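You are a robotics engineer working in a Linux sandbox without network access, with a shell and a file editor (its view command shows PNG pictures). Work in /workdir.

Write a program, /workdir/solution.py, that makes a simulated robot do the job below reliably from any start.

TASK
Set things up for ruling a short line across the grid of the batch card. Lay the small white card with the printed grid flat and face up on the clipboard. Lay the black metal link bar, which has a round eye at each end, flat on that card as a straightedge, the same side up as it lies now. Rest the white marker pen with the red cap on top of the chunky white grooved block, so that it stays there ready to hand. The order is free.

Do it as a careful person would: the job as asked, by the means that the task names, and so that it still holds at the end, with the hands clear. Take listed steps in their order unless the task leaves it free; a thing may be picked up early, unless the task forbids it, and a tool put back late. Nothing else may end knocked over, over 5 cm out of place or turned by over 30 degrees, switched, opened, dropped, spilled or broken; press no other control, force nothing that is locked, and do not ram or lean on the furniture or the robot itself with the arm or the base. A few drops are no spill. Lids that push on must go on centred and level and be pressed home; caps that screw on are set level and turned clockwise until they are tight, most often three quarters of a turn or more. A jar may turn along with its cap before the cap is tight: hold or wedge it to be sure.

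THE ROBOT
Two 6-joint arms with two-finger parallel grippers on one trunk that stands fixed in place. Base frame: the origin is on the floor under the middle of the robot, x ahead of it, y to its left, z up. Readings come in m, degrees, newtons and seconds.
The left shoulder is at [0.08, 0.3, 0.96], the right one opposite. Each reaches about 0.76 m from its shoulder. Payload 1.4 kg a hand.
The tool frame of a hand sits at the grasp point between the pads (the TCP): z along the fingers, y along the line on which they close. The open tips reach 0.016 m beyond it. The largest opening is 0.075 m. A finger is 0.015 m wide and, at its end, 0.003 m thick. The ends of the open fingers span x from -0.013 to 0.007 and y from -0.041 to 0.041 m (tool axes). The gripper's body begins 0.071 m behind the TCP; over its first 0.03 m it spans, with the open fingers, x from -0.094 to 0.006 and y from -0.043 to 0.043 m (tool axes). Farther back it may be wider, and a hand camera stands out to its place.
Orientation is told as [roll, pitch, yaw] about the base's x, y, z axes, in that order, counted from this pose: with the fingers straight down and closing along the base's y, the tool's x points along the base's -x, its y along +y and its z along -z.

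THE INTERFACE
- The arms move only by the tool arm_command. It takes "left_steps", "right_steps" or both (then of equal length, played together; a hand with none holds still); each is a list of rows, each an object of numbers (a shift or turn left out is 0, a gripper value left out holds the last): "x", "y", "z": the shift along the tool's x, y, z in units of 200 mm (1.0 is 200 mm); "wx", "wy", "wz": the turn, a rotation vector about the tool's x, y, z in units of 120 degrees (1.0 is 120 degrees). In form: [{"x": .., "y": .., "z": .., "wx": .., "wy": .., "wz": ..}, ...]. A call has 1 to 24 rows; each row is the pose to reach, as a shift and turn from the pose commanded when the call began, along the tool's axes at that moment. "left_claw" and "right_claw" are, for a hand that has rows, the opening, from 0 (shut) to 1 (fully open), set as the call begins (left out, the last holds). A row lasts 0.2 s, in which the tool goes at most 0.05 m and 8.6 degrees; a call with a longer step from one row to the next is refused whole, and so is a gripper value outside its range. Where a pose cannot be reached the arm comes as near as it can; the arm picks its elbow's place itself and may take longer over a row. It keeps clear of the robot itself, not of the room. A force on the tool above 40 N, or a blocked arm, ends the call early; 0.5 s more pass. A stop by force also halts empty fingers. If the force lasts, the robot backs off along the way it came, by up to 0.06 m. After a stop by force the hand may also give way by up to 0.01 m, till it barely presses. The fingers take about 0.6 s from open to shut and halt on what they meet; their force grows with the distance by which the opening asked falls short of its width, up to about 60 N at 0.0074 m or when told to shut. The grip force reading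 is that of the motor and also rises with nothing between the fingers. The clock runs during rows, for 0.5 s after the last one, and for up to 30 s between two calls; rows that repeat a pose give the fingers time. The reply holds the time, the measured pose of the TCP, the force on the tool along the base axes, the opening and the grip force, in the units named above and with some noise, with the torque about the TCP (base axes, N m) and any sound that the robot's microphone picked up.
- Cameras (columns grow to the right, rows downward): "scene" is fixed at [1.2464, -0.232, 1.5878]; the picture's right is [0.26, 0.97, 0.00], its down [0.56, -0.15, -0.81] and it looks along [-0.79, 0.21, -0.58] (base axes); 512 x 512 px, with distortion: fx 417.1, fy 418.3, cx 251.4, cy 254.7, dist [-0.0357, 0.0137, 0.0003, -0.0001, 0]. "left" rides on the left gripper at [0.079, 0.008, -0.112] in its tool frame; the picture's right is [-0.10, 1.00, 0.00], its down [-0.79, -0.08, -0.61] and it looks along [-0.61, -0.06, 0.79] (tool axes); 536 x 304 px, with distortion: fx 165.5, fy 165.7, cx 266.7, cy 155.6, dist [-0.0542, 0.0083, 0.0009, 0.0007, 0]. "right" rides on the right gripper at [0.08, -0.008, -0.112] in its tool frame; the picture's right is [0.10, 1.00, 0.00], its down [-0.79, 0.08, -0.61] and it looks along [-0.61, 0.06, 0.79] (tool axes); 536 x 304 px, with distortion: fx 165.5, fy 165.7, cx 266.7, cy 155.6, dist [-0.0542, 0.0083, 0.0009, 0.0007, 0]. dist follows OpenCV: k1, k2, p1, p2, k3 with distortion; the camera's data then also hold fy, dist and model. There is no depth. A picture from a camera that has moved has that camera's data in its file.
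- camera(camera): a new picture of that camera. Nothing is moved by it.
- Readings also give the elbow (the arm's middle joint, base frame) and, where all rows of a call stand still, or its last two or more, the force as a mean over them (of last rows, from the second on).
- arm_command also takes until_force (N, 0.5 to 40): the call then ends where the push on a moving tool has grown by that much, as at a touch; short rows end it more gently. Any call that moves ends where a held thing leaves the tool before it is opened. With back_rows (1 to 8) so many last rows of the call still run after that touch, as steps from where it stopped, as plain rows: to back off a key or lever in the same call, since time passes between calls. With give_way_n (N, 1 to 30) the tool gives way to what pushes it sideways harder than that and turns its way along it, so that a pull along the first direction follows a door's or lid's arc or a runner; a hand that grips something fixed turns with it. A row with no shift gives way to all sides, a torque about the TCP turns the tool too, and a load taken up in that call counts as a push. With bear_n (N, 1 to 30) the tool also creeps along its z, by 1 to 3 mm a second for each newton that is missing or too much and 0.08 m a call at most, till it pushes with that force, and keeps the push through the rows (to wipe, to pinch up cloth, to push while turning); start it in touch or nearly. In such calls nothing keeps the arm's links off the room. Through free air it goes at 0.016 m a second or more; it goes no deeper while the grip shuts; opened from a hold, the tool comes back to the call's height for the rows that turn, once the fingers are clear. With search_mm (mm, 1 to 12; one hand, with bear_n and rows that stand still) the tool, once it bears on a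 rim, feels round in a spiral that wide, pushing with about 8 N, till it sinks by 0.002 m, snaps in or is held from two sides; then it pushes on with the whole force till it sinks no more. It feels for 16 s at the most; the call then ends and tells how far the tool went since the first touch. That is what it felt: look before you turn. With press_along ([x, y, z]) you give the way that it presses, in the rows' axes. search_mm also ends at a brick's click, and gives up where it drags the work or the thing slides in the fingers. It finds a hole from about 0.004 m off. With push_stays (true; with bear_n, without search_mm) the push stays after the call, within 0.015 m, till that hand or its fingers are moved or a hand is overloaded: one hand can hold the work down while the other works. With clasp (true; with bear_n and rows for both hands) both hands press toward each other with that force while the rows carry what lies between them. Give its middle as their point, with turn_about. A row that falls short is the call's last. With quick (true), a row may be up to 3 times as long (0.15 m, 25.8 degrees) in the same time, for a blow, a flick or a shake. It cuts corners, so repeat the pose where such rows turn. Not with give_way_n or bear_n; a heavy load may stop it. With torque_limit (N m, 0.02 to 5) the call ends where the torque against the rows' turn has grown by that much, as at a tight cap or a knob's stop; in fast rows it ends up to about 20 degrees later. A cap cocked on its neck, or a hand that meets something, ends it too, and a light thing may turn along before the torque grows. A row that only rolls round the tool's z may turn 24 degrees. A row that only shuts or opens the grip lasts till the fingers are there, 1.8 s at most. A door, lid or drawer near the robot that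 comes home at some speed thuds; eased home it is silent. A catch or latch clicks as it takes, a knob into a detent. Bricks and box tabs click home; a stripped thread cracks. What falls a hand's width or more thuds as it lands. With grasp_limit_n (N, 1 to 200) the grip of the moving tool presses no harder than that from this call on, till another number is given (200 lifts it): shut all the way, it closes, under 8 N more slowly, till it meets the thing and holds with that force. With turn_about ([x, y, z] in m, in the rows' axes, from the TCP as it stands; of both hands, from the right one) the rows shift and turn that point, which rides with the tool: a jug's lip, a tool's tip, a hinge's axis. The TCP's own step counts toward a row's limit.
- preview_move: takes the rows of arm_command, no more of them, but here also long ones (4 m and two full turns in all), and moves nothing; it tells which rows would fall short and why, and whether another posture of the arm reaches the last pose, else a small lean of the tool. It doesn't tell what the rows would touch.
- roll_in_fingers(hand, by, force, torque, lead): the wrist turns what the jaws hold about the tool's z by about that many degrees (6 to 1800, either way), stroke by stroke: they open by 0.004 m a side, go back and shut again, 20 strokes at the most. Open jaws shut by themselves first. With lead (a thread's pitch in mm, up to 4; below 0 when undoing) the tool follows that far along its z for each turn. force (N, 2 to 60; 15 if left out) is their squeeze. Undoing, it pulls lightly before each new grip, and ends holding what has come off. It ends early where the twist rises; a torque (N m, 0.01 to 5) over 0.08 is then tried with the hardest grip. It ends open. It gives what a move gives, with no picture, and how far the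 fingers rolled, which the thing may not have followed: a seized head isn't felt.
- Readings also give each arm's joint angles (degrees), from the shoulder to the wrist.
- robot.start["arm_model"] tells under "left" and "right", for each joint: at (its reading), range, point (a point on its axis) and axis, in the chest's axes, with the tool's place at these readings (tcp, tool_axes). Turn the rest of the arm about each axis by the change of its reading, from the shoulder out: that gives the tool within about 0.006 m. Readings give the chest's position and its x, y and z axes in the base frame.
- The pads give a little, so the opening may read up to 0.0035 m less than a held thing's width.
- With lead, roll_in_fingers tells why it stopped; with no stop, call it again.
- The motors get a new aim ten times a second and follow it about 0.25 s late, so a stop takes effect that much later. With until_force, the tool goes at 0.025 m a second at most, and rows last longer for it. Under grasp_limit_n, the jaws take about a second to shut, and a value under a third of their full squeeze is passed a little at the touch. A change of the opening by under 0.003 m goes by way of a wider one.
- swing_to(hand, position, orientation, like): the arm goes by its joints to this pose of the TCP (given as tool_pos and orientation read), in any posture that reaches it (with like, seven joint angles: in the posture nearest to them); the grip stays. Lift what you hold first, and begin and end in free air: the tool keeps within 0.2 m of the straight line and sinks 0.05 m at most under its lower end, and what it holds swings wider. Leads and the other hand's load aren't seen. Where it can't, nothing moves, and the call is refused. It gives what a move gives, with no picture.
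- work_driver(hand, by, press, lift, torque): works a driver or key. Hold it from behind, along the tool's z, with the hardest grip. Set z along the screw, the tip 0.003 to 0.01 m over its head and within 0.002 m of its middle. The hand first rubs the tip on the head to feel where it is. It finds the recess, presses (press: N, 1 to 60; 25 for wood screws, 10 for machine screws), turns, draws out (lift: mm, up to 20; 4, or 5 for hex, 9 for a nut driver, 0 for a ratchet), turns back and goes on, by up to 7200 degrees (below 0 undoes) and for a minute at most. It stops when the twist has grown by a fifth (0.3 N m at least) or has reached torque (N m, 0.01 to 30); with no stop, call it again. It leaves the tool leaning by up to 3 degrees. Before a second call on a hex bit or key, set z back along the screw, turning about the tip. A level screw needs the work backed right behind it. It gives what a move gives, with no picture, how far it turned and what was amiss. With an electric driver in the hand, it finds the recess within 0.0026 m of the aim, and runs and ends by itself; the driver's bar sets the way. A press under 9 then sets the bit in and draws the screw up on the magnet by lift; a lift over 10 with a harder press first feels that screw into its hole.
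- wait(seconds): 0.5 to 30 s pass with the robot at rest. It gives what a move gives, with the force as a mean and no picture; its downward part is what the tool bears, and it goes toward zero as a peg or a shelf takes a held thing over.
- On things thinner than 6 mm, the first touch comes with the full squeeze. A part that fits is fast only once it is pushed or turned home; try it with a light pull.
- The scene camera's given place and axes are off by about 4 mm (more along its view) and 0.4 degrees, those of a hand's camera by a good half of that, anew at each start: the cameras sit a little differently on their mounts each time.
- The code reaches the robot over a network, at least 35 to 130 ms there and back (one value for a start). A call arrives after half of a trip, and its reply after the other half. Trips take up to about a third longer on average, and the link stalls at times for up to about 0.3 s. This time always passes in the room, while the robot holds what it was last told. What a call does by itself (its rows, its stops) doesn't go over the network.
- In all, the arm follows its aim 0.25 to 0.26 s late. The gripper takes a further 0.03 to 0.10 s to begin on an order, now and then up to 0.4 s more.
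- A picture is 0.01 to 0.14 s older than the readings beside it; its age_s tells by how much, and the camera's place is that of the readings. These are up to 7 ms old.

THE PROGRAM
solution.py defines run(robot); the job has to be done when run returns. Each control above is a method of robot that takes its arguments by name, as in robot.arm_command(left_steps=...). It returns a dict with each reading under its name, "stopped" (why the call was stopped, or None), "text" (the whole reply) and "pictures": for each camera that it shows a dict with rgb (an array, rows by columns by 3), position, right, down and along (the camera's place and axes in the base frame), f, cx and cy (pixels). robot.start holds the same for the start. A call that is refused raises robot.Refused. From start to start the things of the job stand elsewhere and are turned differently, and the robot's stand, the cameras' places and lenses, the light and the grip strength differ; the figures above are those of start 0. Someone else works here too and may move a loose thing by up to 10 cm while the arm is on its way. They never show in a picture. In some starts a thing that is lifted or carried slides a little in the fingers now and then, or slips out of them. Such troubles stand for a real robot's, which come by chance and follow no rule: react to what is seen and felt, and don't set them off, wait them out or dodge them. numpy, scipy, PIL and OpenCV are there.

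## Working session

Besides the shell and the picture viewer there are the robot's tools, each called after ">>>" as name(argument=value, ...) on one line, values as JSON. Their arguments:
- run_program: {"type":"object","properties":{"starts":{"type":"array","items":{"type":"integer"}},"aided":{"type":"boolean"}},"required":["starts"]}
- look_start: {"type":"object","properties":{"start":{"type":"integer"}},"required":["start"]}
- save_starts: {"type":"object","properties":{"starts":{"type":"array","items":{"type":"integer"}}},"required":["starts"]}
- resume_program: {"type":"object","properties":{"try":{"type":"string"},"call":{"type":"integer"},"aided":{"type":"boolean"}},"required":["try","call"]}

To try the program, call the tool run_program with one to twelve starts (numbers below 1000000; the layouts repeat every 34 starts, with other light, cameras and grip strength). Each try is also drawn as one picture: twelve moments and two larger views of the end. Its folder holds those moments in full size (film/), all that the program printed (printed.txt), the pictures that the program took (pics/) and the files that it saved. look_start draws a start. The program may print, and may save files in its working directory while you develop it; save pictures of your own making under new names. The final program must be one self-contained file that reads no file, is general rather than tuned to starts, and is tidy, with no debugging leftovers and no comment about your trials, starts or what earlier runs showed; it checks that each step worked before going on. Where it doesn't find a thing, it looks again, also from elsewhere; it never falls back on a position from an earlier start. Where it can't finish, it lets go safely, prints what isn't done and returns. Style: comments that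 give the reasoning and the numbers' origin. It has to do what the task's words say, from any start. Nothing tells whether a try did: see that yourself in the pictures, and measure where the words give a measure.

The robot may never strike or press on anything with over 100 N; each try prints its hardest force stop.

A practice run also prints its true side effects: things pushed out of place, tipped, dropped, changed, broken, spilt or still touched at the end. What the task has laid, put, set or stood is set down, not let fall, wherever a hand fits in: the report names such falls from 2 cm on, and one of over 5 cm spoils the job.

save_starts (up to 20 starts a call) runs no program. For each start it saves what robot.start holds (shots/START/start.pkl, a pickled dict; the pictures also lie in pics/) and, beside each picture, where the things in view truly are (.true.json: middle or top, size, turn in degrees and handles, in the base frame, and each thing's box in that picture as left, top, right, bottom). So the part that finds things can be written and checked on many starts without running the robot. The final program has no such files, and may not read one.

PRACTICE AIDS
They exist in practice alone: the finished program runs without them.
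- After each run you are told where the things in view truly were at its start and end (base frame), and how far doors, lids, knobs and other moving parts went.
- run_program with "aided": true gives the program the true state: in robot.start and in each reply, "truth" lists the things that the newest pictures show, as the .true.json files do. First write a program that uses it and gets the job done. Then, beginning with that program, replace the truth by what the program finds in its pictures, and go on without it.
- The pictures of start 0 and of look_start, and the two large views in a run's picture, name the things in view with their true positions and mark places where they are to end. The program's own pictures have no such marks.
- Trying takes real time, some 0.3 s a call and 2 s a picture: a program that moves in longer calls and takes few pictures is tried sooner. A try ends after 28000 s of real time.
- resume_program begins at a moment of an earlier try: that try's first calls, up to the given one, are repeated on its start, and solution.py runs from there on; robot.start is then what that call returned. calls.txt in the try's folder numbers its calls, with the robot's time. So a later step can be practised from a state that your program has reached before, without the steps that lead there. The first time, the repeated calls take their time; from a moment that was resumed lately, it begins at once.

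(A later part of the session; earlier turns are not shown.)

>>> run_program(starts=[2012,2013,2014,2015,2016,2017,2018,2019,2020,2021,2022,2023])

```text
start 2012: the program ran to its end; ended at 360 s after 183 calls; force stops 0; side effects: none; picture: runs/060_start2012/film.png
truly, at the start (base frame, m): index card middle [0.557, -0.265, 0.901], turned 176.0 degrees; clipboard middle [0.585, -0.012, 0.91], turned 2.0 degrees; link arm middle [0.644, 0.381, 0.907], turned -2.0 degrees; marker pen middle [0.57, 0.3, 0.909], turned 0.0 degrees; white nest block middle [0.577, 0.224, 0.935], turned 173.0 degrees; red tag middle [0.443, -0.095, 0.879], turned 0.0 degrees; near fixture clamp middle [0.537, -0.537, 1.013], turned to 31.0 degrees (shut 0.0, open 95.0); round sensor connector middle [0.681, -0.176, 0.911], turned 7.0 degrees; near fixture swing stop middle [0.67, -0.413, 1.043], turned to -90.0 degrees (shut -90.0, open 0.0); black link arm bush middle [0.687, 0.38, 0.92], slid to 0.0 (shut 0.0, open 0.01); sensor lead middle [0.731, -0.5, 0.931]
truly, at the end (base frame, m): index card middle [0.556, 0.013, 0.906], turned 156.0 degrees; clipboard middle [0.582, -0.011, 0.91], turned 2.0 degrees; link arm middle [0.554, 0.011, 0.914], turned -25.0 degrees; marker pen middle [0.574, 0.242, 0.969], turned -7.0 degrees; white nest block middle [0.577, 0.224, 0.935], turned 173.0 degrees; red tag middle [0.443, -0.095, 0.879], turned 0.0 degrees; near fixture clamp middle [0.537, -0.537, 1.013], turned to 31.0 degrees (shut 0.0, open 95.0); near fixture swing stop middle [0.67, -0.413, 1.043], turned to -90.0 degrees (shut -90.0, open 0.0); round sensor connector middle [0.679, -0.175, 0.911], turned 8.0 degrees; black link arm bush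 middle [0.594, -0.007, 0.927], slid to 0.0 (shut 0.0, open 0.01)
truly, parts that move: near fixture clamp turns from 0 (shut) to 95 (open) degrees: 31 at the start, 31 to 31 on the way, 31 at the end; near fixture swing stop turns from -90 (shut) to 0 (open) degrees: -90 at the start, -90 to -90 on the way, -90 at the end; black link arm bush slides from 0 (shut) to 10 (open) mm: 0 at the start, 0 to 0 on the way, 0 at the end
The card is on the clipboard.
The link is on the card.
The marker is on the block.

start 2013: the program ran to its end; ended at 316 s after 158 calls; force stops 0; side effects: none; picture: runs/060_start2013/film.png
truly, at the start (base frame, m): index card middle [0.567, -0.384, 0.901], turned -160.0 degrees; clipboard middle [0.615, -0.003, 0.91], turned 1.0 degrees; link arm middle [0.726, 0.373, 0.907], turned -175.0 degrees; marker pen middle [0.637, 0.313, 0.909], turned -179.0 degrees; white nest block middle [0.634, 0.239, 0.935], turned 5.0 degrees; near fixture clamp middle [0.587, -0.537, 1.013], turned to 31.0 degrees (shut 0.0, open 95.0); black link arm bush middle [0.683, 0.369, 0.92], slid to 0.0 (shut 0.0, open 0.01); near fixture swing stop middle [0.72, -0.413, 1.043], turned to -90.0 degrees (shut -90.0, open 0.0); red tag middle [0.493, -0.095, 0.879], turned 0.0 degrees; purple nutrunner bit middle [0.546, -0.85, 0.889], turned to 0.0 degrees (shut 0.0, open 360.0); sensor lead middle [0.781, -0.5, 0.931]; thin grey lead middle [0.791, 0.12, 0.906]
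truly, at the end (base frame, m): index card middle [0.577, 0.038, 0.907], turned 174.0 degrees; clipboard middle [0.605, -0.005, 0.91], turned 2.0 degrees; link arm middle [0.583, 0.035, 0.915], turned 174.0 degrees; marker pen middle [0.617, 0.218, 0.968], turned -175.0 degrees; white nest block middle [0.634, 0.239, 0.935], turned 5.0 degrees; red tag middle [0.493, -0.095, 0.879], turned 0.0 degrees; near fixture clamp middle [0.587, -0.537, 1.013], turned to 31.0 degrees (shut 0.0, open 95.0); black link arm bush middle [0.54, 0.039, 0.928], slid to 0.0 (shut 0.0, open 0.01); near fixture swing stop middle [0.72, -0.413, 1.043], turned to -90.0 degrees (shut -90.0, open 0.0); round sensor connector middle [0.713, -0.19, 0.907], turned 4.0 degrees
truly, parts that move: near fixture clamp turns from 0 (shut) to 95 (open) degrees: 31 at the start, 31 to 31 on the way, 31 at the end; black link arm bush slides from 0 (shut) to 10 (open) mm: 0 at the start, 0 to 0 on the way, 0 at the end; near fixture swing stop turns from -90 (shut) to 0 (open) degrees: -90 at the start, -90 to -90 on the way, -90 at the end; purple nutrunner bit turns from 0 (shut) to 360 (open) degrees: 0 at the start, 0 to 0 on the way, 0 at the end
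The card is on the clipboard.
The marker is on the block.
The link is on the card.

start 2014: the program ran to its end; ended at 307 s after 159 calls; force stops 0; side effects: none; picture: runs/060_start2014/film.png
truly, at the start (base frame, m): index card middle [0.575, -0.338, 0.901], turned 32.0 degrees; clipboard middle [0.636, -0.013, 0.91], turned 2.0 degrees; link arm middle [0.653, 0.348, 0.907], turned 5.0 degrees; marker pen middle [0.62, 0.3, 0.909], turned 0.0 degrees; white nest block middle [0.633, 0.212, 0.935], turned -2.0 degrees; near fixture clamp middle [0.587, -0.537, 1.013], turned to 31.0 degrees (shut 0.0, open 95.0); black link arm bush middle [0.696, 0.352, 0.92], slid to 0.0 (shut 0.0, open 0.01); near fixture swing stop middle [0.72, -0.413, 1.043], turned to -90.0 degrees (shut -90.0, open 0.0); red tag middle [0.493, -0.095, 0.879], turned 0.0 degrees; purple nutrunner bit middle [0.546, -0.85, 0.889], turned to 0.0 degrees (shut 0.0, open 360.0); sensor lead middle [0.781, -0.5, 0.931]; thin grey lead middle [0.794, 0.127, 0.906]
truly, at the end (base frame, m): index card middle [0.586, -0.01, 0.906], turned 124.0 degrees; clipboard middle [0.632, -0.018, 0.91], turned 2.0 degrees; link arm middle [0.592, -0.013, 0.914], turned -57.0 degrees; marker pen middle [0.631, 0.193, 0.969], turned -2.0 degrees; white nest block middle [0.633, 0.213, 0.935], turned -2.0 degrees; red tag middle [0.493, -0.095, 0.879], turned 0.0 degrees; near fixture clamp middle [0.587, -0.537, 1.013], turned to 31.0 degrees (shut 0.0, open 95.0); near fixture swing stop middle [0.72, -0.413, 1.043], turned to -90.0 degrees (shut -90.0, open 0.0); black link arm bush middle [0.616, -0.05, 0.927], slid to 0.0 (shut 0.0, open 0.01)
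truly, parts that move: near fixture clamp turns from 0 (shut) to 95 (open) degrees: 31 at the start, 31 to 31 on the way, 31 at the end; black link arm bush slides from 0 (shut) to 10 (open) mm: 0 at the start, 0 to 0 on the way, 0 at the end; near fixture swing stop turns from -90 (shut) to 0 (open) degrees: -90 at the start, -90 to -90 on the way, -90 at the end; purple nutrunner bit turns from 0 (shut) to 360 (open) degrees: 0 at the start, 0 to 0 on the way, 0 at the end
The left hand has lost what it held.
The card is on the clipboard.
The link is on the card.
The marker is on the block.

start 2015: the program ran to its end; ended at 402 s after 216 calls; force stops 0; side effects: none; picture: runs/060_start2015/film.png
truly, at the start (base frame, m): index card middle [0.578, -0.349, 0.901], turned 47.0 degrees; clipboard middle [0.636, -0.013, 0.91], turned 2.0 degrees; link arm middle [0.562, 0.357, 0.907], turned 11.0 degrees; marker pen middle [0.717, 0.363, 0.909], turned -138.0 degrees; white nest block middle [0.647, 0.223, 0.935], turned -1.0 degrees; black link arm bush middle [0.604, 0.366, 0.92], slid to 0.0 (shut 0.0, open 0.01); near fixture clamp middle [0.587, -0.537, 1.013], turned to 31.0 degrees (shut 0.0, open 95.0); near fixture swing stop middle [0.72, -0.413, 1.043], turned to -90.0 degrees (shut -90.0, open 0.0); red tag middle [0.493, -0.095, 0.879], turned 0.0 degrees; purple nutrunner bit middle [0.546, -0.85, 0.889], turned to 0.0 degrees (shut 0.0, open 360.0); sensor lead middle [0.781, -0.5, 0.931]; thin grey lead middle [0.794, 0.124, 0.906]
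truly, at the end (base frame, m): index card middle [0.601, -0.001, 0.906], turned 136.0 degrees; clipboard middle [0.634, -0.014, 0.91], turned 2.0 degrees; link arm middle [0.608, -0.009, 0.914], turned -44.0 degrees; marker pen middle [0.638, 0.201, 0.97], turned 180.0 degrees; white nest block middle [0.647, 0.223, 0.935], turned -1.0 degrees; red tag middle [0.493, -0.095, 0.879], turned 0.0 degrees; near fixture clamp middle [0.587, -0.537, 1.013], turned to 31.0 degrees (shut 0.0, open 95.0); near fixture swing stop middle [0.72, -0.413, 1.043], turned to -90.0 degrees (shut -90.0, open 0.0)
truly, parts that move: black link arm bush slides from 0 (shut) to 10 (open) mm: 0 at the start, 0 to 0 on the way, 0 at the end; near fixture clamp turns from 0 (shut) to 95 (open) degrees: 31 at the start, 31 to 31 on the way, 31 at the end; near fixture swing stop turns from -90 (shut) to 0 (open) degrees: -90 at the start, -90 to -90 on the way, -90 at the end; purple nutrunner bit turns from 0 (shut) to 360 (open) degrees: 0 at the start, 0 to 0 on the way, 0 at the end
The left hand has lost what it held.
The left hand has lost what it held.
The card is on the clipboard.
The link is on the card.
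The marker is on the block.

start 2016: the program ran to its end; ended at 335 s after 183 calls; force stops 0; side effects: none; picture: runs/060_start2016/film.png
truly, at the start (base frame, m): index card middle [0.588, -0.237, 0.901], turned 88.0 degrees; clipboard middle [0.636, 0.038, 0.91], turned 2.0 degrees; link arm middle [0.672, 0.422, 0.907], turned 27.0 degrees; marker pen middle [0.62, 0.35, 0.909], turned 0.0 degrees; white nest block middle [0.597, 0.283, 0.935], turned 180.0 degrees; red tag middle [0.493, -0.045, 0.879], turned 0.0 degrees; near fixture clamp middle [0.587, -0.487, 1.013], turned to 31.0 degrees (shut 0.0, open 95.0); near fixture swing stop middle [0.72, -0.363, 1.043], turned to -90.0 degrees (shut -90.0, open 0.0); round sensor connector middle [0.732, -0.126, 0.911], turned 7.0 degrees; sensor lead middle [0.781, -0.45, 0.931]; black link arm bush middle [0.711, 0.441, 0.92], slid to 0.0 (shut 0.0, open 0.01)
truly, at the end (base frame, m): index card middle [0.608, 0.066, 0.906], turned 153.0 degrees; clipboard middle [0.634, 0.035, 0.91], turned 2.0 degrees; link arm middle [0.61, 0.064, 0.914], turned -27.0 degrees; marker pen middle [0.593, 0.299, 0.969], turned 0.0 degrees; white nest block middle [0.597, 0.283, 0.935], turned 180.0 degrees; near fixture clamp middle [0.587, -0.487, 1.013], turned to 31.0 degrees (shut 0.0, open 95.0); red tag middle [0.493, -0.045, 0.879], turned 0.0 degrees; near fixture swing stop middle [0.72, -0.363, 1.043], turned to -90.0 degrees (shut -90.0, open 0.0)
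truly, parts that move: near fixture clamp turns from 0 (shut) to 95 (open) degrees: 31 at the start, 31 to 31 on the way, 31 at the end; near fixture swing stop turns from -90 (shut) to 0 (open) degrees: -90 at the start, -90 to -90 on the way, -90 at the end; black link arm bush slides from 0 (shut) to 10 (open) mm: 0 at the start, 0 to 0 on the way, 0 at the end
The card is on the clipboard.
The link is on the card.
The marker is on the block.

start 2017: the program ran to its end; ended at 268 s after 141 calls; force stops 0; side effects: none; picture: runs/060_start2017/film.png
truly, at the start (base frame, m): index card middle [0.577, -0.312, 0.901], turned -64.0 degrees; clipboard middle [0.636, -0.013, 0.91], turned 2.0 degrees; link arm middle [0.643, 0.373, 0.907], turned 141.0 degrees; marker pen middle [0.62, 0.3, 0.909], turned 0.0 degrees; white nest block middle [0.645, 0.204, 0.935], turned 0.0 degrees; red tag middle [0.493, -0.095, 0.879], turned 0.0 degrees; black link arm bush middle [0.609, 0.4, 0.92], slid to 0.0 (shut 0.0, open 0.01); near fixture clamp middle [0.587, -0.537, 1.013], turned to 31.0 degrees (shut 0.0, open 95.0); round sensor connector middle [0.735, -0.195, 0.907], turned 9.0 degrees; near fixture swing stop middle [0.72, -0.413, 1.043], turned to -90.0 degrees (shut -90.0, open 0.0); thin grey lead middle [0.794, 0.115, 0.906]; sensor lead middle [0.781, -0.5, 0.931]
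truly, at the end (base frame, m): index card middle [0.61, 0.012, 0.906], turned -37.0 degrees; clipboard middle [0.632, -0.015, 0.91], turned 3.0 degrees; link arm middle [0.61, 0.008, 0.914], turned 145.0 degrees; marker pen middle [0.641, 0.184, 0.969], turned 0.0 degrees; white nest block middle [0.645, 0.205, 0.935], turned 0.0 degrees; red tag middle [0.493, -0.095, 0.879], turned 0.0 degrees; near fixture clamp middle [0.587, -0.537, 1.013], turned to 31.0 degrees (shut 0.0, open 95.0); black link arm bush middle [0.574, 0.033, 0.927], slid to 0.0 (shut 0.0, open 0.01); near fixture swing stop middle [0.72, -0.413, 1.043], turned to -90.0 degrees (shut -90.0, open 0.0)
truly, parts that move: black link arm bush slides from 0 (shut) to 10 (open) mm: 0 at the start, 0 to 0 on the way, 0 at the end; near fixture clamp turns from 0 (shut) to 95 (open) degrees: 31 at the start, 31 to 31 on the way, 31 at the end; near fixture swing stop turns from -90 (shut) to 0 (open) degrees: -90 at the start, -90 to -90 on the way, -90 at the end
The card is on the clipboard.
The link is on the card.
The marker is on the block.

start 2018: the program ran to its end; ended at 600 s after 284 calls; force stops 0; side effects: none; picture: runs/060_start2018/film.png
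truly, at the start (base frame, m): index card middle [0.605, -0.337, 0.901], turned -37.0 degrees; clipboard middle [0.636, -0.063, 0.91], turned 2.0 degrees; link arm middle [0.657, 0.32, 0.907], turned -14.0 degrees; marker pen middle [0.568, 0.244, 0.909], turned 171.0 degrees; white nest block middle [0.645, 0.154, 0.935], turned 0.0 degrees; red tag middle [0.493, -0.145, 0.879], turned 0.0 degrees; black link arm bush middle [0.699, 0.309, 0.92], slid to 0.0 (shut 0.0, open 0.01); round sensor connector middle [0.735, -0.245, 0.907], turned 9.0 degrees; near fixture clamp middle [0.587, -0.587, 1.013], turned to 31.0 degrees (shut 0.0, open 95.0); near fixture swing stop middle [0.72, -0.463, 1.043], turned to -90.0 degrees (shut -90.0, open 0.0)
truly, at the end (base frame, m): index card middle [0.551, -0.006, 0.906], turned -36.0 degrees; clipboard middle [0.635, -0.062, 0.91], turned 2.0 degrees; link arm middle [0.546, -0.001, 0.914], turned -37.0 degrees; marker pen middle [0.629, 0.138, 0.968], turned -180.0 degrees; white nest block middle [0.645, 0.155, 0.935], turned 0.0 degrees; red tag middle [0.493, -0.145, 0.879], turned 0.0 degrees; near fixture clamp middle [0.587, -0.587, 1.013], turned to 31.0 degrees (shut 0.0, open 95.0); black link arm bush middle [0.581, -0.027, 0.927], slid to 0.0 (shut 0.0, open 0.01); near fixture swing stop middle [0.72, -0.463, 1.043], turned to -90.0 degrees (shut -90.0, open 0.0); round sensor connector middle [0.732, -0.255, 0.907], turned 3.0 degrees
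truly, parts that move: black link arm bush slides from 0 (shut) to 10 (open) mm: 0 at the start, 0 to 0 on the way, 0 at the end; near fixture clamp turns from 0 (shut) to 95 (open) degrees: 31 at the start, 31 to 31 on the way, 31 at the end; near fixture swing stop turns from -90 (shut) to 0 (open) degrees: -90 at the start, -90 to -90 on the way, -90 at the end
The left hand has lost what it held.
The left hand has lost what it held.
NOT DONE: the card is not on the clipboard: it has been pushed onto the clip or over the rim.
The link is on the card.
The marker is on the block.

start 2019: the program ran to its end; ended at 273 s after 146 calls; force stops 0; side effects: none; picture: runs/060_start2019/film.png
truly, at the start (base frame, m): index card middle [0.594, -0.314, 0.901], turned 91.0 degrees; clipboard middle [0.636, -0.013, 0.91], turned 2.0 degrees; link arm middle [0.578, 0.375, 0.907], turned 1.0 degrees; marker pen middle [0.685, 0.339, 0.909], turned 68.0 degrees; white nest block middle [0.645, 0.204, 0.935], turned 0.0 degrees; red tag middle [0.493, -0.095, 0.879], turned 0.0 degrees; black link arm bush middle [0.621, 0.376, 0.92], slid to 0.0 (shut 0.0, open 0.01); near fixture clamp middle [0.587, -0.537, 1.013], turned to 31.0 degrees (shut 0.0, open 95.0); round sensor connector middle [0.735, -0.195, 0.907], turned 9.0 degrees; near fixture swing stop middle [0.72, -0.413, 1.043], turned to -90.0 degrees (shut -90.0, open 0.0); thin grey lead middle [0.794, 0.115, 0.906]; sensor lead middle [0.781, -0.5, 0.931]
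truly, at the end (base frame, m): index card middle [0.609, 0.012, 0.906], turned 145.0 degrees; clipboard middle [0.635, -0.014, 0.91], turned 2.0 degrees; link arm middle [0.609, 0.011, 0.914], turned -36.0 degrees; marker pen middle [0.602, 0.183, 0.969], turned 2.0 degrees; white nest block middle [0.645, 0.204, 0.935], turned 0.0 degrees; red tag middle [0.493, -0.095, 0.879], turned 0.0 degrees; near fixture clamp middle [0.587, -0.537, 1.013], turned to 31.0 degrees (shut 0.0, open 95.0); near fixture swing stop middle [0.72, -0.413, 1.043], turned to -90.0 degrees (shut -90.0, open 0.0)
truly, parts that move: black link arm bush slides from 0 (shut) to 10 (open) mm: 0 at the start, 0 to 0 on the way, 0 at the end; near fixture clamp turns from 0 (shut) to 95 (open) degrees: 31 at the start, 31 to 31 on the way, 31 at the end; near fixture swing stop turns from -90 (shut) to 0 (open) degrees: -90 at the start, -90 to -90 on the way, -90 at the end
The card is on the clipboard.
The link is on the card.
The marker is on the block.

start 2020: the program ran to its end; ended at 269 s after 145 calls; force stops 0; side effects: none; picture: runs/060_start2020/film.png
truly, at the start (base frame, m): index card middle [0.554, -0.344, 0.901], turned 141.0 degrees; clipboard middle [0.636, -0.013, 0.91], turned 2.0 degrees; link arm middle [0.569, 0.341, 0.907], turned 95.0 degrees; marker pen middle [0.701, 0.311, 0.909], turned 172.0 degrees; white nest block middle [0.645, 0.204, 0.935], turned 0.0 degrees; black link arm bush middle [0.565, 0.384, 0.92], slid to 0.0 (shut 0.0, open 0.01); near fixture clamp middle [0.587, -0.537, 1.013], turned to 31.0 degrees (shut 0.0, open 95.0); near fixture swing stop middle [0.72, -0.413, 1.043], turned to -90.0 degrees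 (shut -90.0, open 0.0); purple nutrunner bit middle [0.546, -0.85, 0.889], turned to 0.0 degrees (shut 0.0, open 360.0); red tag middle [0.493, -0.095, 0.879], turned 0.0 degrees; sensor lead middle [0.781, -0.5, 0.931]; thin grey lead middle [0.794, 0.115, 0.906]
truly, at the end (base frame, m): index card middle [0.611, 0.009, 0.906], turned 149.0 degrees; clipboard middle [0.635, -0.013, 0.91], turned 2.0 degrees; link arm middle [0.612, 0.006, 0.914], turned 145.0 degrees; marker pen middle [0.641, 0.185, 0.969], turned -180.0 degrees; white nest block middle [0.645, 0.205, 0.935], turned 0.0 degrees; red tag middle [0.493, -0.095, 0.879], turned 0.0 degrees; near fixture clamp middle [0.587, -0.537, 1.013], turned to 31.0 degrees (shut 0.0, open 95.0); black link arm bush middle [0.577, 0.03, 0.927], slid to 0.0 (shut 0.0, open 0.01); near fixture swing stop middle [0.72, -0.413, 1.043], turned to -90.0 degrees (shut -90.0, open 0.0)
truly, parts that move: black link arm bush slides from 0 (shut) to 10 (open) mm: 0 at the start, 0 to 0 on the way, 0 at the end; near fixture clamp turns from 0 (shut) to 95 (open) degrees: 31 at the start, 31 to 31 on the way, 31 at the end; near fixture swing stop turns from -90 (shut) to 0 (open) degrees: -90 at the start, -90 to -90 on the way, -90 at the end; purple nutrunner bit turns from 0 (shut) to 360 (open) degrees: 0 at the start, 0 to 0 on the way, 0 at the end
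The card is on the clipboard.
The marker is on the block.
The link is on the card.

start 2021: the program ran to its end; ended at 281 s after 141 calls; force stops 0; side effects: none; picture: runs/060_start2021/film.png
truly, at the start (base frame, m): index card middle [0.519, -0.43, 0.901], turned -30.0 degrees; clipboard middle [0.586, -0.063, 0.91], turned 2.0 degrees; link arm middle [0.527, 0.312, 0.907], turned 171.0 degrees; marker pen middle [0.519, 0.252, 0.909], turned -171.0 degrees; white nest block middle [0.595, 0.154, 0.935], turned 0.0 degrees; black link arm bush middle [0.485, 0.319, 0.92], slid to 0.0 (shut 0.0, open 0.01); near fixture clamp middle [0.537, -0.587, 1.013], turned to 31.0 degrees (shut 0.0, open 95.0); near fixture swing stop middle [0.67, -0.463, 1.043], turned to -90.0 degrees (shut -90.0, open 0.0); red tag middle [0.443, -0.145, 0.879], turned 0.0 degrees; sensor lead middle [0.731, -0.55, 0.931]; thin grey lead middle [0.744, 0.065, 0.906]; round sensor connector middle [0.685, -0.245, 0.907], turned 9.0 degrees
truly, at the end (base frame, m): index card middle [0.559, -0.041, 0.906], turned -30.0 degrees; clipboard middle [0.586, -0.063, 0.91], turned 2.0 degrees; link arm middle [0.558, -0.04, 0.914], turned 150.0 degrees; marker pen middle [0.587, 0.134, 0.968], turned 180.0 degrees; white nest block middle [0.595, 0.155, 0.935], turned 0.0 degrees; red tag middle [0.443, -0.145, 0.879], turned 0.0 degrees; near fixture clamp middle [0.537, -0.587, 1.013], turned to 31.0 degrees (shut 0.0, open 95.0); black link arm bush middle [0.52, -0.018, 0.927], slid to 0.0 (shut 0.0, open 0.01); near fixture swing stop middle [0.67, -0.463, 1.043], turned to -90.0 degrees (shut -90.0, open 0.0); round sensor connector middle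 [0.685, -0.245, 0.907], turned 10.0 degrees
truly, parts that move: black link arm bush slides from 0 (shut) to 10 (open) mm: 0 at the start, 0 to 0 on the way, 0 at the end; near fixture clamp turns from 0 (shut) to 95 (open) degrees: 31 at the start, 31 to 31 on the way, 31 at the end; near fixture swing stop turns from -90 (shut) to 0 (open) degrees: -90 at the start, -90 to -90 on the way, -90 at the end
The card is on the clipboard.
The link is on the card.
The marker is on the block.

start 2022: the program ran to its end; ended at 264 s after 134 calls; force stops 0; side effects: none; picture: runs/060_start2022/film.png
truly, at the start (base frame, m): index card middle [0.518, -0.308, 0.901], turned 78.0 degrees; clipboard middle [0.586, -0.013, 0.91], turned 2.0 degrees; link arm middle [0.541, 0.374, 0.907], turned 168.0 degrees; marker pen middle [0.57, 0.3, 0.909], turned 0.0 degrees; white nest block middle [0.586, 0.219, 0.935], turned -178.0 degrees; black link arm bush middle [0.499, 0.384, 0.92], slid to 0.0 (shut 0.0, open 0.01); near fixture clamp middle [0.537, -0.537, 1.013], turned to 31.0 degrees (shut 0.0, open 95.0); red tag middle [0.443, -0.095, 0.879], turned 0.0 degrees; near fixture swing stop middle [0.67, -0.413, 1.043], turned to -90.0 degrees (shut -90.0, open 0.0); sensor lead middle [0.731, -0.5, 0.931]
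truly, at the end (base frame, m): index card middle [0.553, 0.002, 0.906], turned 146.0 degrees; clipboard middle [0.583, -0.021, 0.91], turned 2.0 degrees; link arm middle [0.549, 0.003, 0.914], turned 146.0 degrees; marker pen middle [0.581, 0.236, 0.969], turned 2.0 degrees; white nest block middle [0.586, 0.218, 0.935], turned -178.0 degrees; red tag middle [0.443, -0.095, 0.879], turned 0.0 degrees; near fixture clamp middle [0.537, -0.537, 1.013], turned to 31.0 degrees (shut 0.0, open 95.0); black link arm bush middle [0.514, 0.028, 0.927], slid to 0.0 (shut 0.0, open 0.01); near fixture swing stop middle [0.67, -0.413, 1.043], turned to -90.0 degrees (shut -90.0, open 0.0); round sensor connector middle [0.681, -0.186, 0.911], turned 8.0 degrees
truly, parts that move: black link arm bush slides from 0 (shut) to 10 (open) mm: 0 at the start, 0 to 0 on the way, 0 at the end; near fixture clamp turns from 0 (shut) to 95 (open) degrees: 31 at the start, 31 to 31 on the way, 31 at the end; near fixture swing stop turns from -90 (shut) to 0 (open) degrees: -90 at the start, -90 to -90 on the way, -90 at the end
The card is on the clipboard.
The link is on the card.
The marker is on the block.

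start 2023: the program ran to its end; ended at 907 s after 369 calls; force stops 0; side effects: link tipped; link on the floor; marker on the floor; marker was dropped, not set down; picture: runs/060_start2023/film.png
truly, at the start (base frame, m): index card middle [0.569, -0.389, 0.901], turned 96.0 degrees; clipboard middle [0.636, -0.013, 0.91], turned 2.0 degrees; link arm middle [0.744, 0.388, 0.907], turned 176.0 degrees; marker pen middle [0.697, 0.307, 0.909], turned 166.0 degrees; white nest block middle [0.645, 0.204, 0.935], turned 0.0 degrees; near fixture clamp middle [0.587, -0.537, 1.013], turned to 31.0 degrees (shut 0.0, open 95.0); black link arm bush middle [0.701, 0.39, 0.92], slid to 0.0 (shut 0.0, open 0.01); purple nutrunner bit middle [0.546, -0.85, 0.889], turned to 0.0 degrees (shut 0.0, open 360.0); near fixture swing stop middle [0.72, -0.413, 1.043], turned to -90.0 degrees (shut -90.0, open 0.0); red tag middle [0.493, -0.095, 0.879], turned 0.0 degrees; sensor lead middle [0.781, -0.5, 0.931]; thin grey lead middle [0.794, 0.115, 0.906]
truly, at the end (base frame, m): index card middle [0.566, -0.027, 0.906], turned 140.0 degrees; clipboard middle [0.632, -0.017, 0.91], turned 2.0 degrees; link arm middle [0.4, -0.054, 0.014], turned -100.0 degrees; marker pen middle [0.409, 0.055, 0.01], turned 146.0 degrees; white nest block middle [0.645, 0.205, 0.935], turned 0.0 degrees; red tag middle [0.493, -0.095, 0.879], turned 0.0 degrees; near fixture clamp middle [0.587, -0.537, 1.013], turned to 31.0 degrees (shut 0.0, open 95.0); near fixture swing stop middle [0.72, -0.413, 1.043], turned to -90.0 degrees (shut -90.0, open 0.0)
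truly, parts that move: near fixture clamp turns from 0 (shut) to 95 (open) degrees: 31 at the start, 31 to 31 on the way, 31 at the end; black link arm bush slides from 0 (shut) to 10 (open) mm: 0 at the start, 0 to 0 on the way, 0 at the end; purple nutrunner bit turns from 0 (shut) to 360 (open) degrees: 0 at the start, 0 to 0 on the way, 0 at the end; near fixture swing stop turns from -90 (shut) to 0 (open) degrees: -90 at the start, -90 to -90 on the way, -90 at the end
The left hand has lost what it held.
NOT DONE: the card is not on the clipboard: it has been pushed onto the clip or over the rim.
NOT DONE: the marker is not on the block: the marker cannot be found.
NOT DONE: the link is not on the card: the link cannot be found.
```

View /workdir/runs/060_start2023/film.png

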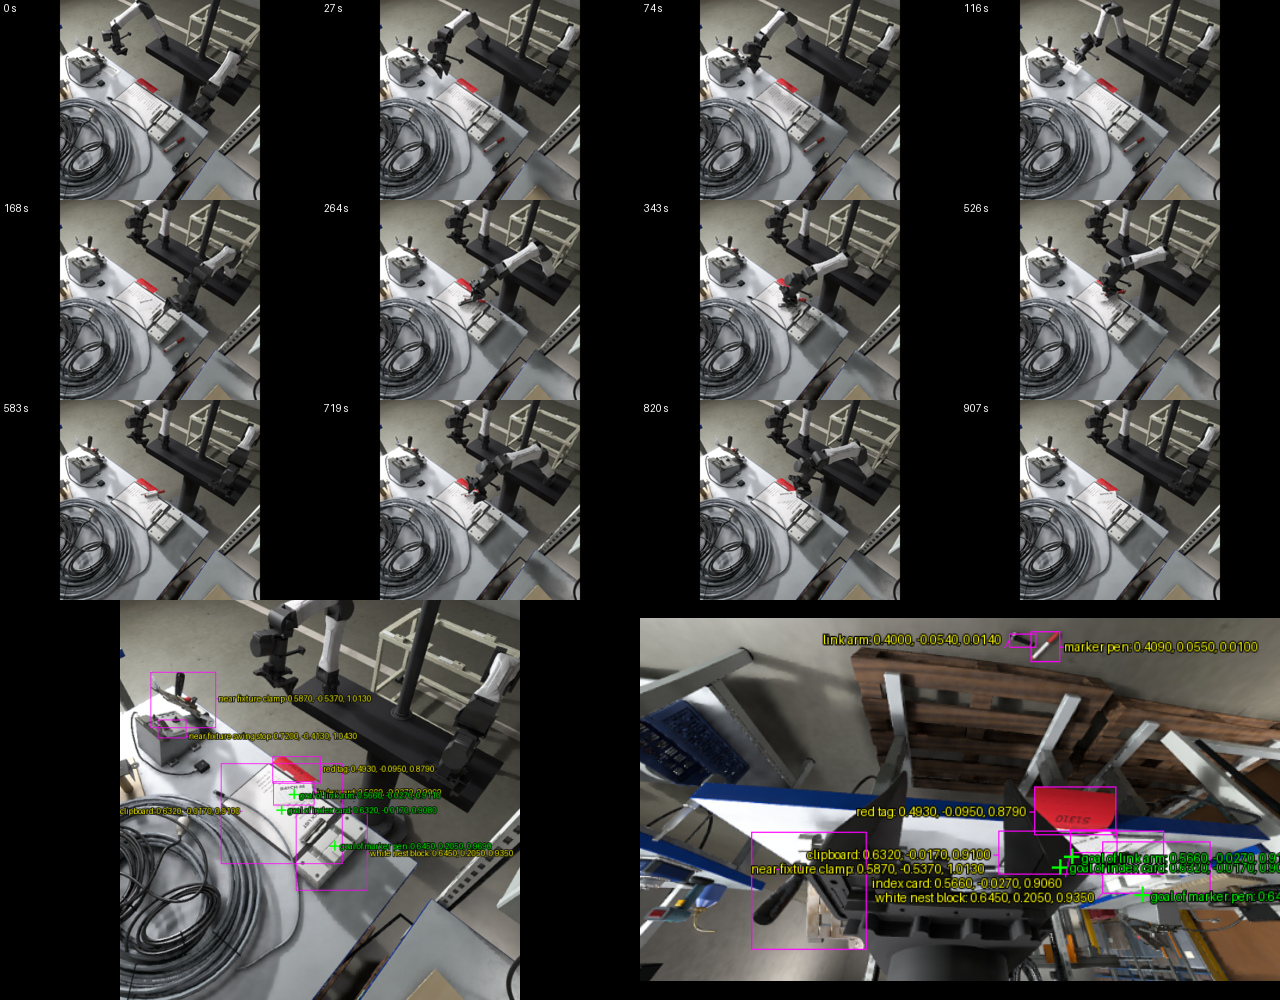

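```bash
cd /workdir && cat pv.py; ls runs/060_start2023 ; ls runs/060_start2023/pics | grep png | tr '\n' ' ' | cut -c1-3000; cat devsol.py; grep -n "^def \|^class " harness.py
```

```text
# pv.py run cam from to : contact sheet of a run's saved pictures
import sys,glob,os,cv2,numpy as np
run,cam=sys.argv[1:3]; a,b=(int(x) for x in (sys.argv[3:5] or (0,999)))
W=int(os.environ.get('W',5)); K=float(os.environ.get('K',0.85))
ims=[]
for f in sorted(glob.glob(f'runs/{run}/pics/*_{cam}.png')):
    n=int(os.path.basename(f)[:3])
    if a<=n<=b:
        im=cv2.imread(f)
        im=im[::-1,::-1][60:,100:436] if cam!='scene' else im[150:400,200:460]
        im=cv2.resize(np.ascontiguousarray(im),None,fx=K,fy=K,interpolation=cv2.INTER_AREA if K<1 else cv2.INTER_CUBIC)
        cv2.putText(im,str(n),(3,14),0,.5,(0,255,255),1); ims.append(im)
while len(ims)%W: ims.append(0*ims[0])
cv2.imwrite(sys.argv[5] if len(sys.argv)>5 else 'v/a.png',np.vstack([np.hstack(ims[i:i+W]) for i in range(0,len(ims),W)]))
calls.txt
film
film.png
pics
printed.txt
solution.py
000_left.png 000_right.png 000_scene.png 001_scene.png 005_scene.png 006_scene.png 010_right.png 014_right.png 019_right.png 020_scene.png 023_scene.png 027_right.png 031_right.png 035_right.png 042_right.png 046_right.png 049_right.png 056_right.png 061_right.png 064_right.png 073_right.png 074_scene.png 085_right.png 090_left.png 094_left.png 099_left.png 102_left.png 106_left.png 109_left.png 121_left.png 133_left.png 136_left.png 140_left.png 143_left.png 144_scene.png 157_left.png 171_left.png 175_left.png 179_left.png 183_left.png 184_scene.png 187_left.png 188_scene.png 191_left.png 196_left.png 199_left.png 209_left.png 210_scene.png 221_left.png 225_left.png 229_left.png 232_left.png 236_left.png 245_left.png 257_left.png 260_left.png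 270_left.png 282_left.png 285_left.png 289_left.png 293_left.png 296_left.png 312_left.png 313_scene.png 316_left.png 321_left.png 323_scene.png 326_left.png 330_left.png 333_left.png 337_left.png 340_left.png 344_left.png 346_scene.png 349_left.png 352_left.png 353_scene.png 356_left.png 360_left.png 362_scene.png 365_left.png 368_left.png 382_left.png 383_scene.png 386_left.png 390_left.png 392_scene.png 395_left.png 398_left.png 401_left.png 404_left.png 407_left.png 411_left.png 
import sys; sys.path.insert(0,'/workdir')
import harness
open('all.py','w').write(harness.source())
exec(compile(harness.source(),'all.py','exec')); harness.instrument(globals()); real_run=run
def run(robot): harness.main(globals(),robot)
4:def source(names=None):
8:class Rec:
19:def instrument(G):
47:def main(G,robot):
52:def restore(G,robot,run,call):
78:def resumed(G,robot,run,call,f):
82:def butterfingers(G,plan):
96:def drops(G,plan):
108:def link_rig(G,robot,count=6):
```

```bash
cd /workdir && W=6 K=0.8 python pv.py 060_start2023 left 100 300; cat harness.py
```

```text
import sys,pickle,glob,traceback,numpy as np
np.set_printoptions(precision=1,suppress=True,linewidth=220)
LOOKS=False
def source(names=None):
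    s=''.join(open(f).read() for f in sorted(glob.glob('/workdir/src/*.py')) if names is None or f.split('/')[-1][0] in names)
    return s if LOOKS else s.replace('world.look(arm.hand)  #DBG','pass  #DBG')
N={'clipboard':'clipboard','block':'white nest block','card':'index card','link':'link arm','marker':'marker pen'}
class Rec:
    def __init__(s,robot): s.r=robot; s.log=[('start',{},robot.start)]; s.Refused=robot.Refused; s.start=robot.start; s.T={}; s.upd(robot.start)
    def upd(s,r):
        s.now={t['name']:t for t in r.get('truth',[])}; s.T.update(s.now)
    def __getattr__(s,n):
        def f(**k):
            r=getattr(s.r,n)(**k); s.log.append((n,k,r)); s.upd(r); return r
        return f
    def tr(s,n):
        t=s.now.get(N[n]); return f"{n}={t['centre']} y{t['yaw']} t{t['tilt']}" if t else n+'=?'
    def save(s): pickle.dump(s.log,open('log.pkl','wb'))
def instrument(G):
    A=G['Arm']; play=A.play
    def p2(s,c,opening=None,**k):
        r=play(s,c,opening,**k); rep=s.world.reply; lead=G['difference'](s.command,s.reading)
        who='/'.join(f.name for f in traceback.extract_stack()[-5:-1] if f.name not in('p3','follow','run','<module>','main'))
        print(f"  [{len(s.world.robot.log)-1}] {rep['time_s']:.0f}s {who} n{len(c)}",G['place'](s.pose)*1000,'lead',lead[:3]*1000,f"{np.linalg.norm(lead[3:]):.1f}",'F',np.round(rep[s.hand+'_ft_force']).astype(int),'w',round(s.width*1000,1),rep[s.hand+'_finger_force'],rep['stopped'] or '',*[l for l in rep['text'].split('\n') if not l.startswith(('left_','right_','chest','time','left joints','right joints','truth'))])
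        return r
    A.play=p2
    W=G['World']; look=W.look
    def l2(s,cam):
        v=look(s,cam); v.entry=s.robot.log[-1][1]; s.robot.log[-1][1].update(pose=v.pose,things=dict(s.things),fit=v.fit,width=s.reply.get(cam+'_width'),finds=[])
        print(f"  [{len(s.robot.log)-1}] look {cam} fit {v.fit:.2f}",s.state[s.SLOTS[cam]][-6:]*([1000]*3+[1]*3)); return v
    W.look=l2
    spot=W.spot
    def s2(s,v,name,*a,**k):
        ok=spot(s,v,name,*a,**k); sc,p,form=s.last_score; t=s.robot.now.get(N[name]); P=G['place'](p)
        v.entry["finds"].append((form,sc,p))
        print(f"      spot {form} {'ok' if ok else 'NO'} {sc:.2f}",P*1000,f"{G['yaw_of'](p):.0f}",*(('err',(P[:2]-t['centre'][:2])*1000,f"{G['wrap'](G['yaw_of'](p)-t.get('yaw',0)):.0f} tilt {t.get('tilt')} z {t['centre'][2]}") if t else ()))
        return ok
    W.spot=s2
    def l3(s,cam):
        old=dict(s.robot.T); v=l2(s,cam)
        for n,m in N.items():
            t=s.robot.now.get(m); o=s.__dict__.setdefault('_t',{}).get(m,old.get(m))
            if t: s._t[m]=t
            if t and o and (np.abs(np.subtract(t['centre'],o['centre'])).max()>.0015 or t.get('yaw')!=o.get('yaw') or t.get('tilt')!=o.get('tilt')): print('      TRUE',s.robot.tr(n))
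        return v
    W.look=l3
def main(G,robot):
    out=sys.stdout; sys.stdout=open('out.txt','w',1); r=Rec(robot)
    try: G['real_run'](r)
    except Exception: traceback.print_exc(file=sys.stdout); print(traceback.format_exc()[-120:],file=out)
    finally: r.save()
def restore(G,robot,run,call):
    """world and arms as they were after that call of a run (through the logs of resumed runs too)"""
    import os
    class R:
        def camera(s,camera): return s.r
        def wait(s,seconds): return s.last
    f=f'/workdir/v/st_{run}_{call}.pkl'
    if not os.path.exists(f):
        L=pickle.load(open(f'/workdir/runs/{run}/log.pkl','rb')); rb=R(); rb.last=rb.start=L[0][2]; w=G['World'](rb); cmd={h:G['read_pose'](rb.start,h) for h in('left','right')}
        for n,k,rep in L[:call+1]:
            if n=='arm_command':
                rb.last=w.reply=rep; h='left' if 'left_steps' in k else 'right'; r=k[h+'_steps'][-1]
                cmd[h]=G['read_pose'](rep,h) if rep['stopped'] else cmd[h]@G['moved'](np.eye(4),np.array([r[a] for a in("x","y","z","wx","wy","wz")])*np.repeat([.2,120],3))
            if n=='camera' and 'block' in k['things']:
                if not w.things:
                    for m in('bench','clipboard','block'): w.note(m,k['things'][m])
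                rb.r=rep; w.look(k['camera'])
                for m in('card','link','marker'):
                    if m in k['things']: w.things[m]=k['things'][m]
                for m,sc,p in k['finds']:
                    if sc>.7 and m in('card','link','marker'): w.things[m]=p
        del w.robot; pickle.dump((w.__dict__,cmd),open(f,'wb'))
    d,cmd=pickle.load(open(f,'rb')); w=G['World'].__new__(G['World']); w.forms={n:n for n in N}; w.handled=set(); w.__dict__.update(d); w.trust={n:.15 for n in w.things}; w.robot=robot
    arms={h:G['Arm'](w,h) for h in cmd}
    for h in cmd: arms[h].command=cmd[h]
    return w,arms
def resumed(G,robot,run,call,f):
    w,arms=restore(G,None,run,call); instrument(G)
    def go(r): w.robot=r; f(w,arms['left'],arms['right'])
    G['real_run']=go; main(G,robot)
def butterfingers(G,plan):
    """test rig: plan = {name: (share of the carry, roll)}; the fingers open there, once"""
    A=G['Arm']; play=A.play; plan=dict(plan)
    def p3(s,c,opening=None,**k):
        f=sys._getframe(1)
        while f and f.f_code.co_name!='bring_over': f=f.f_back
        if f and s.holding and f.f_locals['name'] in plan:
            share,roll=plan.pop(f.f_locals['name']); play(s,c[:max(1,int(len(c)*share))],opening,**k)
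            if roll:
                ax=s.command[:3,0]*(1,1,0); ax/=np.linalg.norm(ax); play(s,[G['moved'](s.command,np.r_[0,0,.02,ax*roll]*t) for t in np.linspace(0,1,9)[1:]])
            s.world.loads[s.hand]=G['NO_LOAD']; play(s,[s.command]*3,.05); play(s,[s.command]*3,0); print('      TEST DROP'); return False
        return play(s,c,opening,**k)
    A.play=p3

def drops(G,plan):
    """test rig: plan = {name: [share, ...]}; the fingers open at that share of successive long carries"""
    A=G['Arm']; play=A.play
    def p3(s,c,opening=None,**k):
        f=sys._getframe(1)
        while f and f.f_code.co_name!='bring_over': f=f.f_back
        if f and s.holding and plan.get(f.f_locals['name']) and len(c)>9 and ',' not in s.world.forms[f.f_locals['name']]:
            n=max(1,int(len(c)*plan[f.f_locals['name']].pop(0))); play(s,c[:n],opening,**k)
            s.world.loads[s.hand]=G['NO_LOAD']; play(s,c[n:n+2],s.width+.006); play(s,[s.command]*2,0); print('      TEST DROP'); return False
        return play(s,c,opening,**k)
    A.play=p3

def link_rig(G,robot,count=6):
    """test rig: the fingers open once on each carry of the link; after each recovery it is put back on the bench"""
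    g=np.random.default_rng(int(abs(robot.start['pictures']['scene']['f'])*1000)); A=G['Arm']; play=A.play; plan=[]
    def p3(s,c,opening=None,**k):
        f=sys._getframe(1)
        while f and f.f_code.co_name!='bring_over': f=f.f_back
        if f and s.holding and plan and f.f_locals['support']=='card' and len(c)>9:
            P=G['place'](np.array(c)); d=np.cumsum(np.linalg.norm(np.diff(P,axis=0),axis=1)); n=max(1,int(np.searchsorted(d,plan.pop()*d[-1])))
            play(s,c[:n],opening,**k); s.world.loads[s.hand]=G['NO_LOAD']; play(s,c[n:n+2],s.width+.008); print('      TEST DROP'); return False
        return play(s,c,opening,**k)
    A.play=p3
    def go(r):
        w=G['World'](r); left,right=A(w,'left'),A(w,'right'); G['survey'](left,right); G['attempt'](right,'card'); G['withdraw'](right)
        if G['effort'](left,'link')>G['effort'](left,'marker'): G['attempt'](left,'marker')
        for i in range(count):
            plan.append(g.uniform(.1,.8)); print('CYCLE',i,round(plan[0],2)); t=G['attempt'](left,'link'); print('RESULT',t,r.tr('link'),r.tr('card'))
            if t or i==count-1: break
            c,grip,width=G['plan_move'](left,'link',G['handy_places'])
            if G['pick_up'](left,'link',grip,width,True): G['set_down'](left,'link',grip,G['handy_places'])
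            plan.clear()
    G['real_run']=go; main(G,robot)
```

View /workdir/v/a.png

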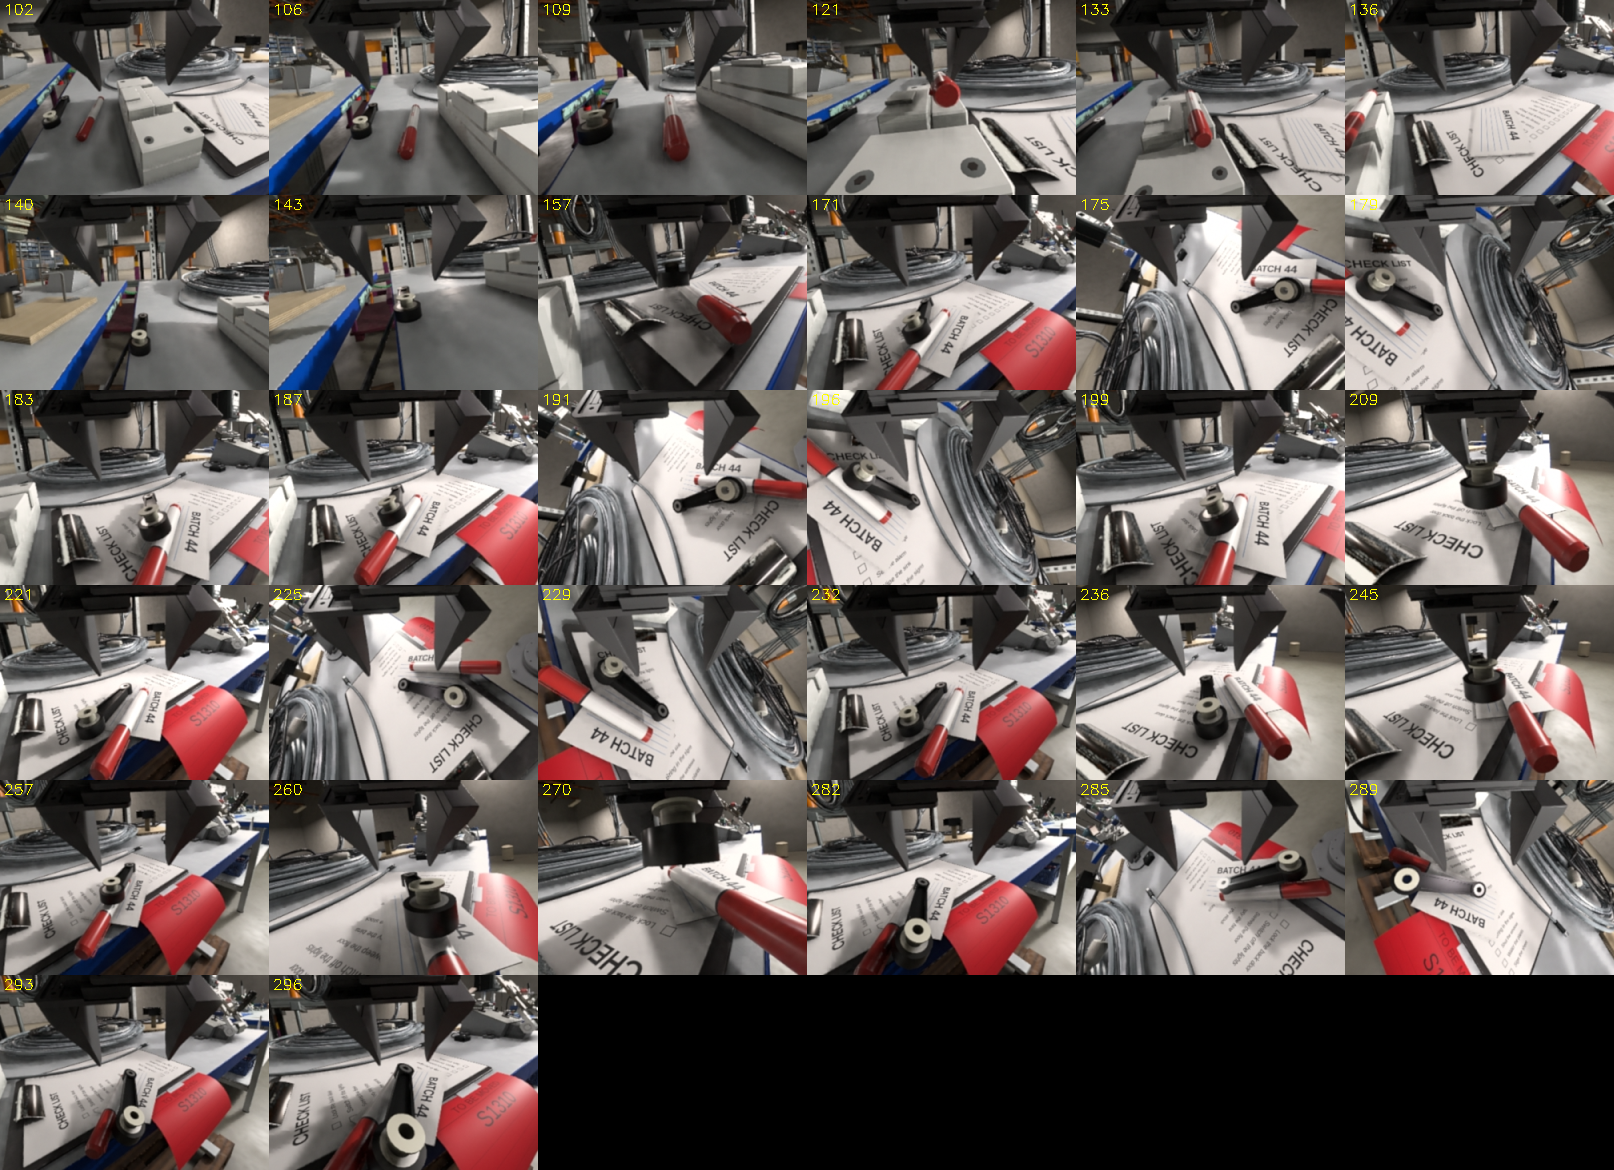

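```bash
cd /workdir && python - <<'E'
import cv2,numpy as np
d='runs/060_start2023/pics/'
ims=[cv2.resize(np.ascontiguousarray(cv2.imread(d+f'{n}_left.png')[::-1,::-1]),None,fx=1.5,fy=1.5,interpolation=cv2.INTER_CUBIC) for n in (133,143,157,171)]
cv2.imwrite('v/a.png',np.vstack([np.hstack(ims[:2]),np.hstack(ims[2:])]))
E
head -c 600 runs/060_start2023/calls.txt; echo; sed -n 118,150p runs/060_start2023/calls.txt | cut -c1-170; ls runs/060_start2023/film
```

```text
1 0.1 s camera
2 3.1 s arm_command
3 6.5 s arm_command
4 6.6 s camera
5 9.5 s camera
6 20.0 s arm_command
7 21.6 s wait
8 21.6 s camera
9 27.0 s arm_command
10 28.5 s wait
11 28.6 s camera
12 35.7 s arm_command
13 36.6 s arm_command
14 38.2 s wait
15 38.3 s camera
16 38.9 s camera
17 47.1 s arm_command
18 47.2 s camera
19 54.9 s arm_command
20 56.5 s wait
21 56.5 s camera
22 59.6 s arm_command
23 61.2 s wait
24 61.2 s camera
25 65.7 s arm_command
26 67.3 s wait
27 67.3 s camera
28 69.8 s arm_command
29 70.6 s arm_command
30 71.4 s arm_command
31 74.0 s arm_command
32 75.5 s wait
33 75.6 s came
118 235.2 s camera
119 236.6 s camera
120 238.2 s arm_command
121 239.1 s arm_command
122 239.9 s arm_command
123 241.9 s arm_command
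124 242.7 s arm_command
125 243.4 s arm_command
126 244.2 s arm_command
127 247.2 s arm_command
128 249.6 s arm_command
129 253.5 s arm_command
130 255.1 s wait
131 255.2 s camera
132 257.6 s arm_command
133 258.8 s arm_command
134 259.6 s arm_command
135 260.4 s arm_command
136 261.1 s arm_command
137 261.9 s arm_command
138 262.7 s arm_command
139 264.3 s arm_command
140 266.3 s arm_command
141 268.7 s arm_command
142 271.7 s arm_command
143 273.2 s wait
144 273.3 s camera
145 283.5 s arm_command
146 285.1 s wait
147 285.2 s camera
148 291.8 s arm_command
149 293.0 s arm_command
150 294.6 s wait
00_0s.png
01_27s.png
02_74s.png
03_116s.png
04_168s.png
05_264s.png
06_343s.png
07_526s.png
08_583s.png
09_719s.png
10_820s.png
11_907s.png
```

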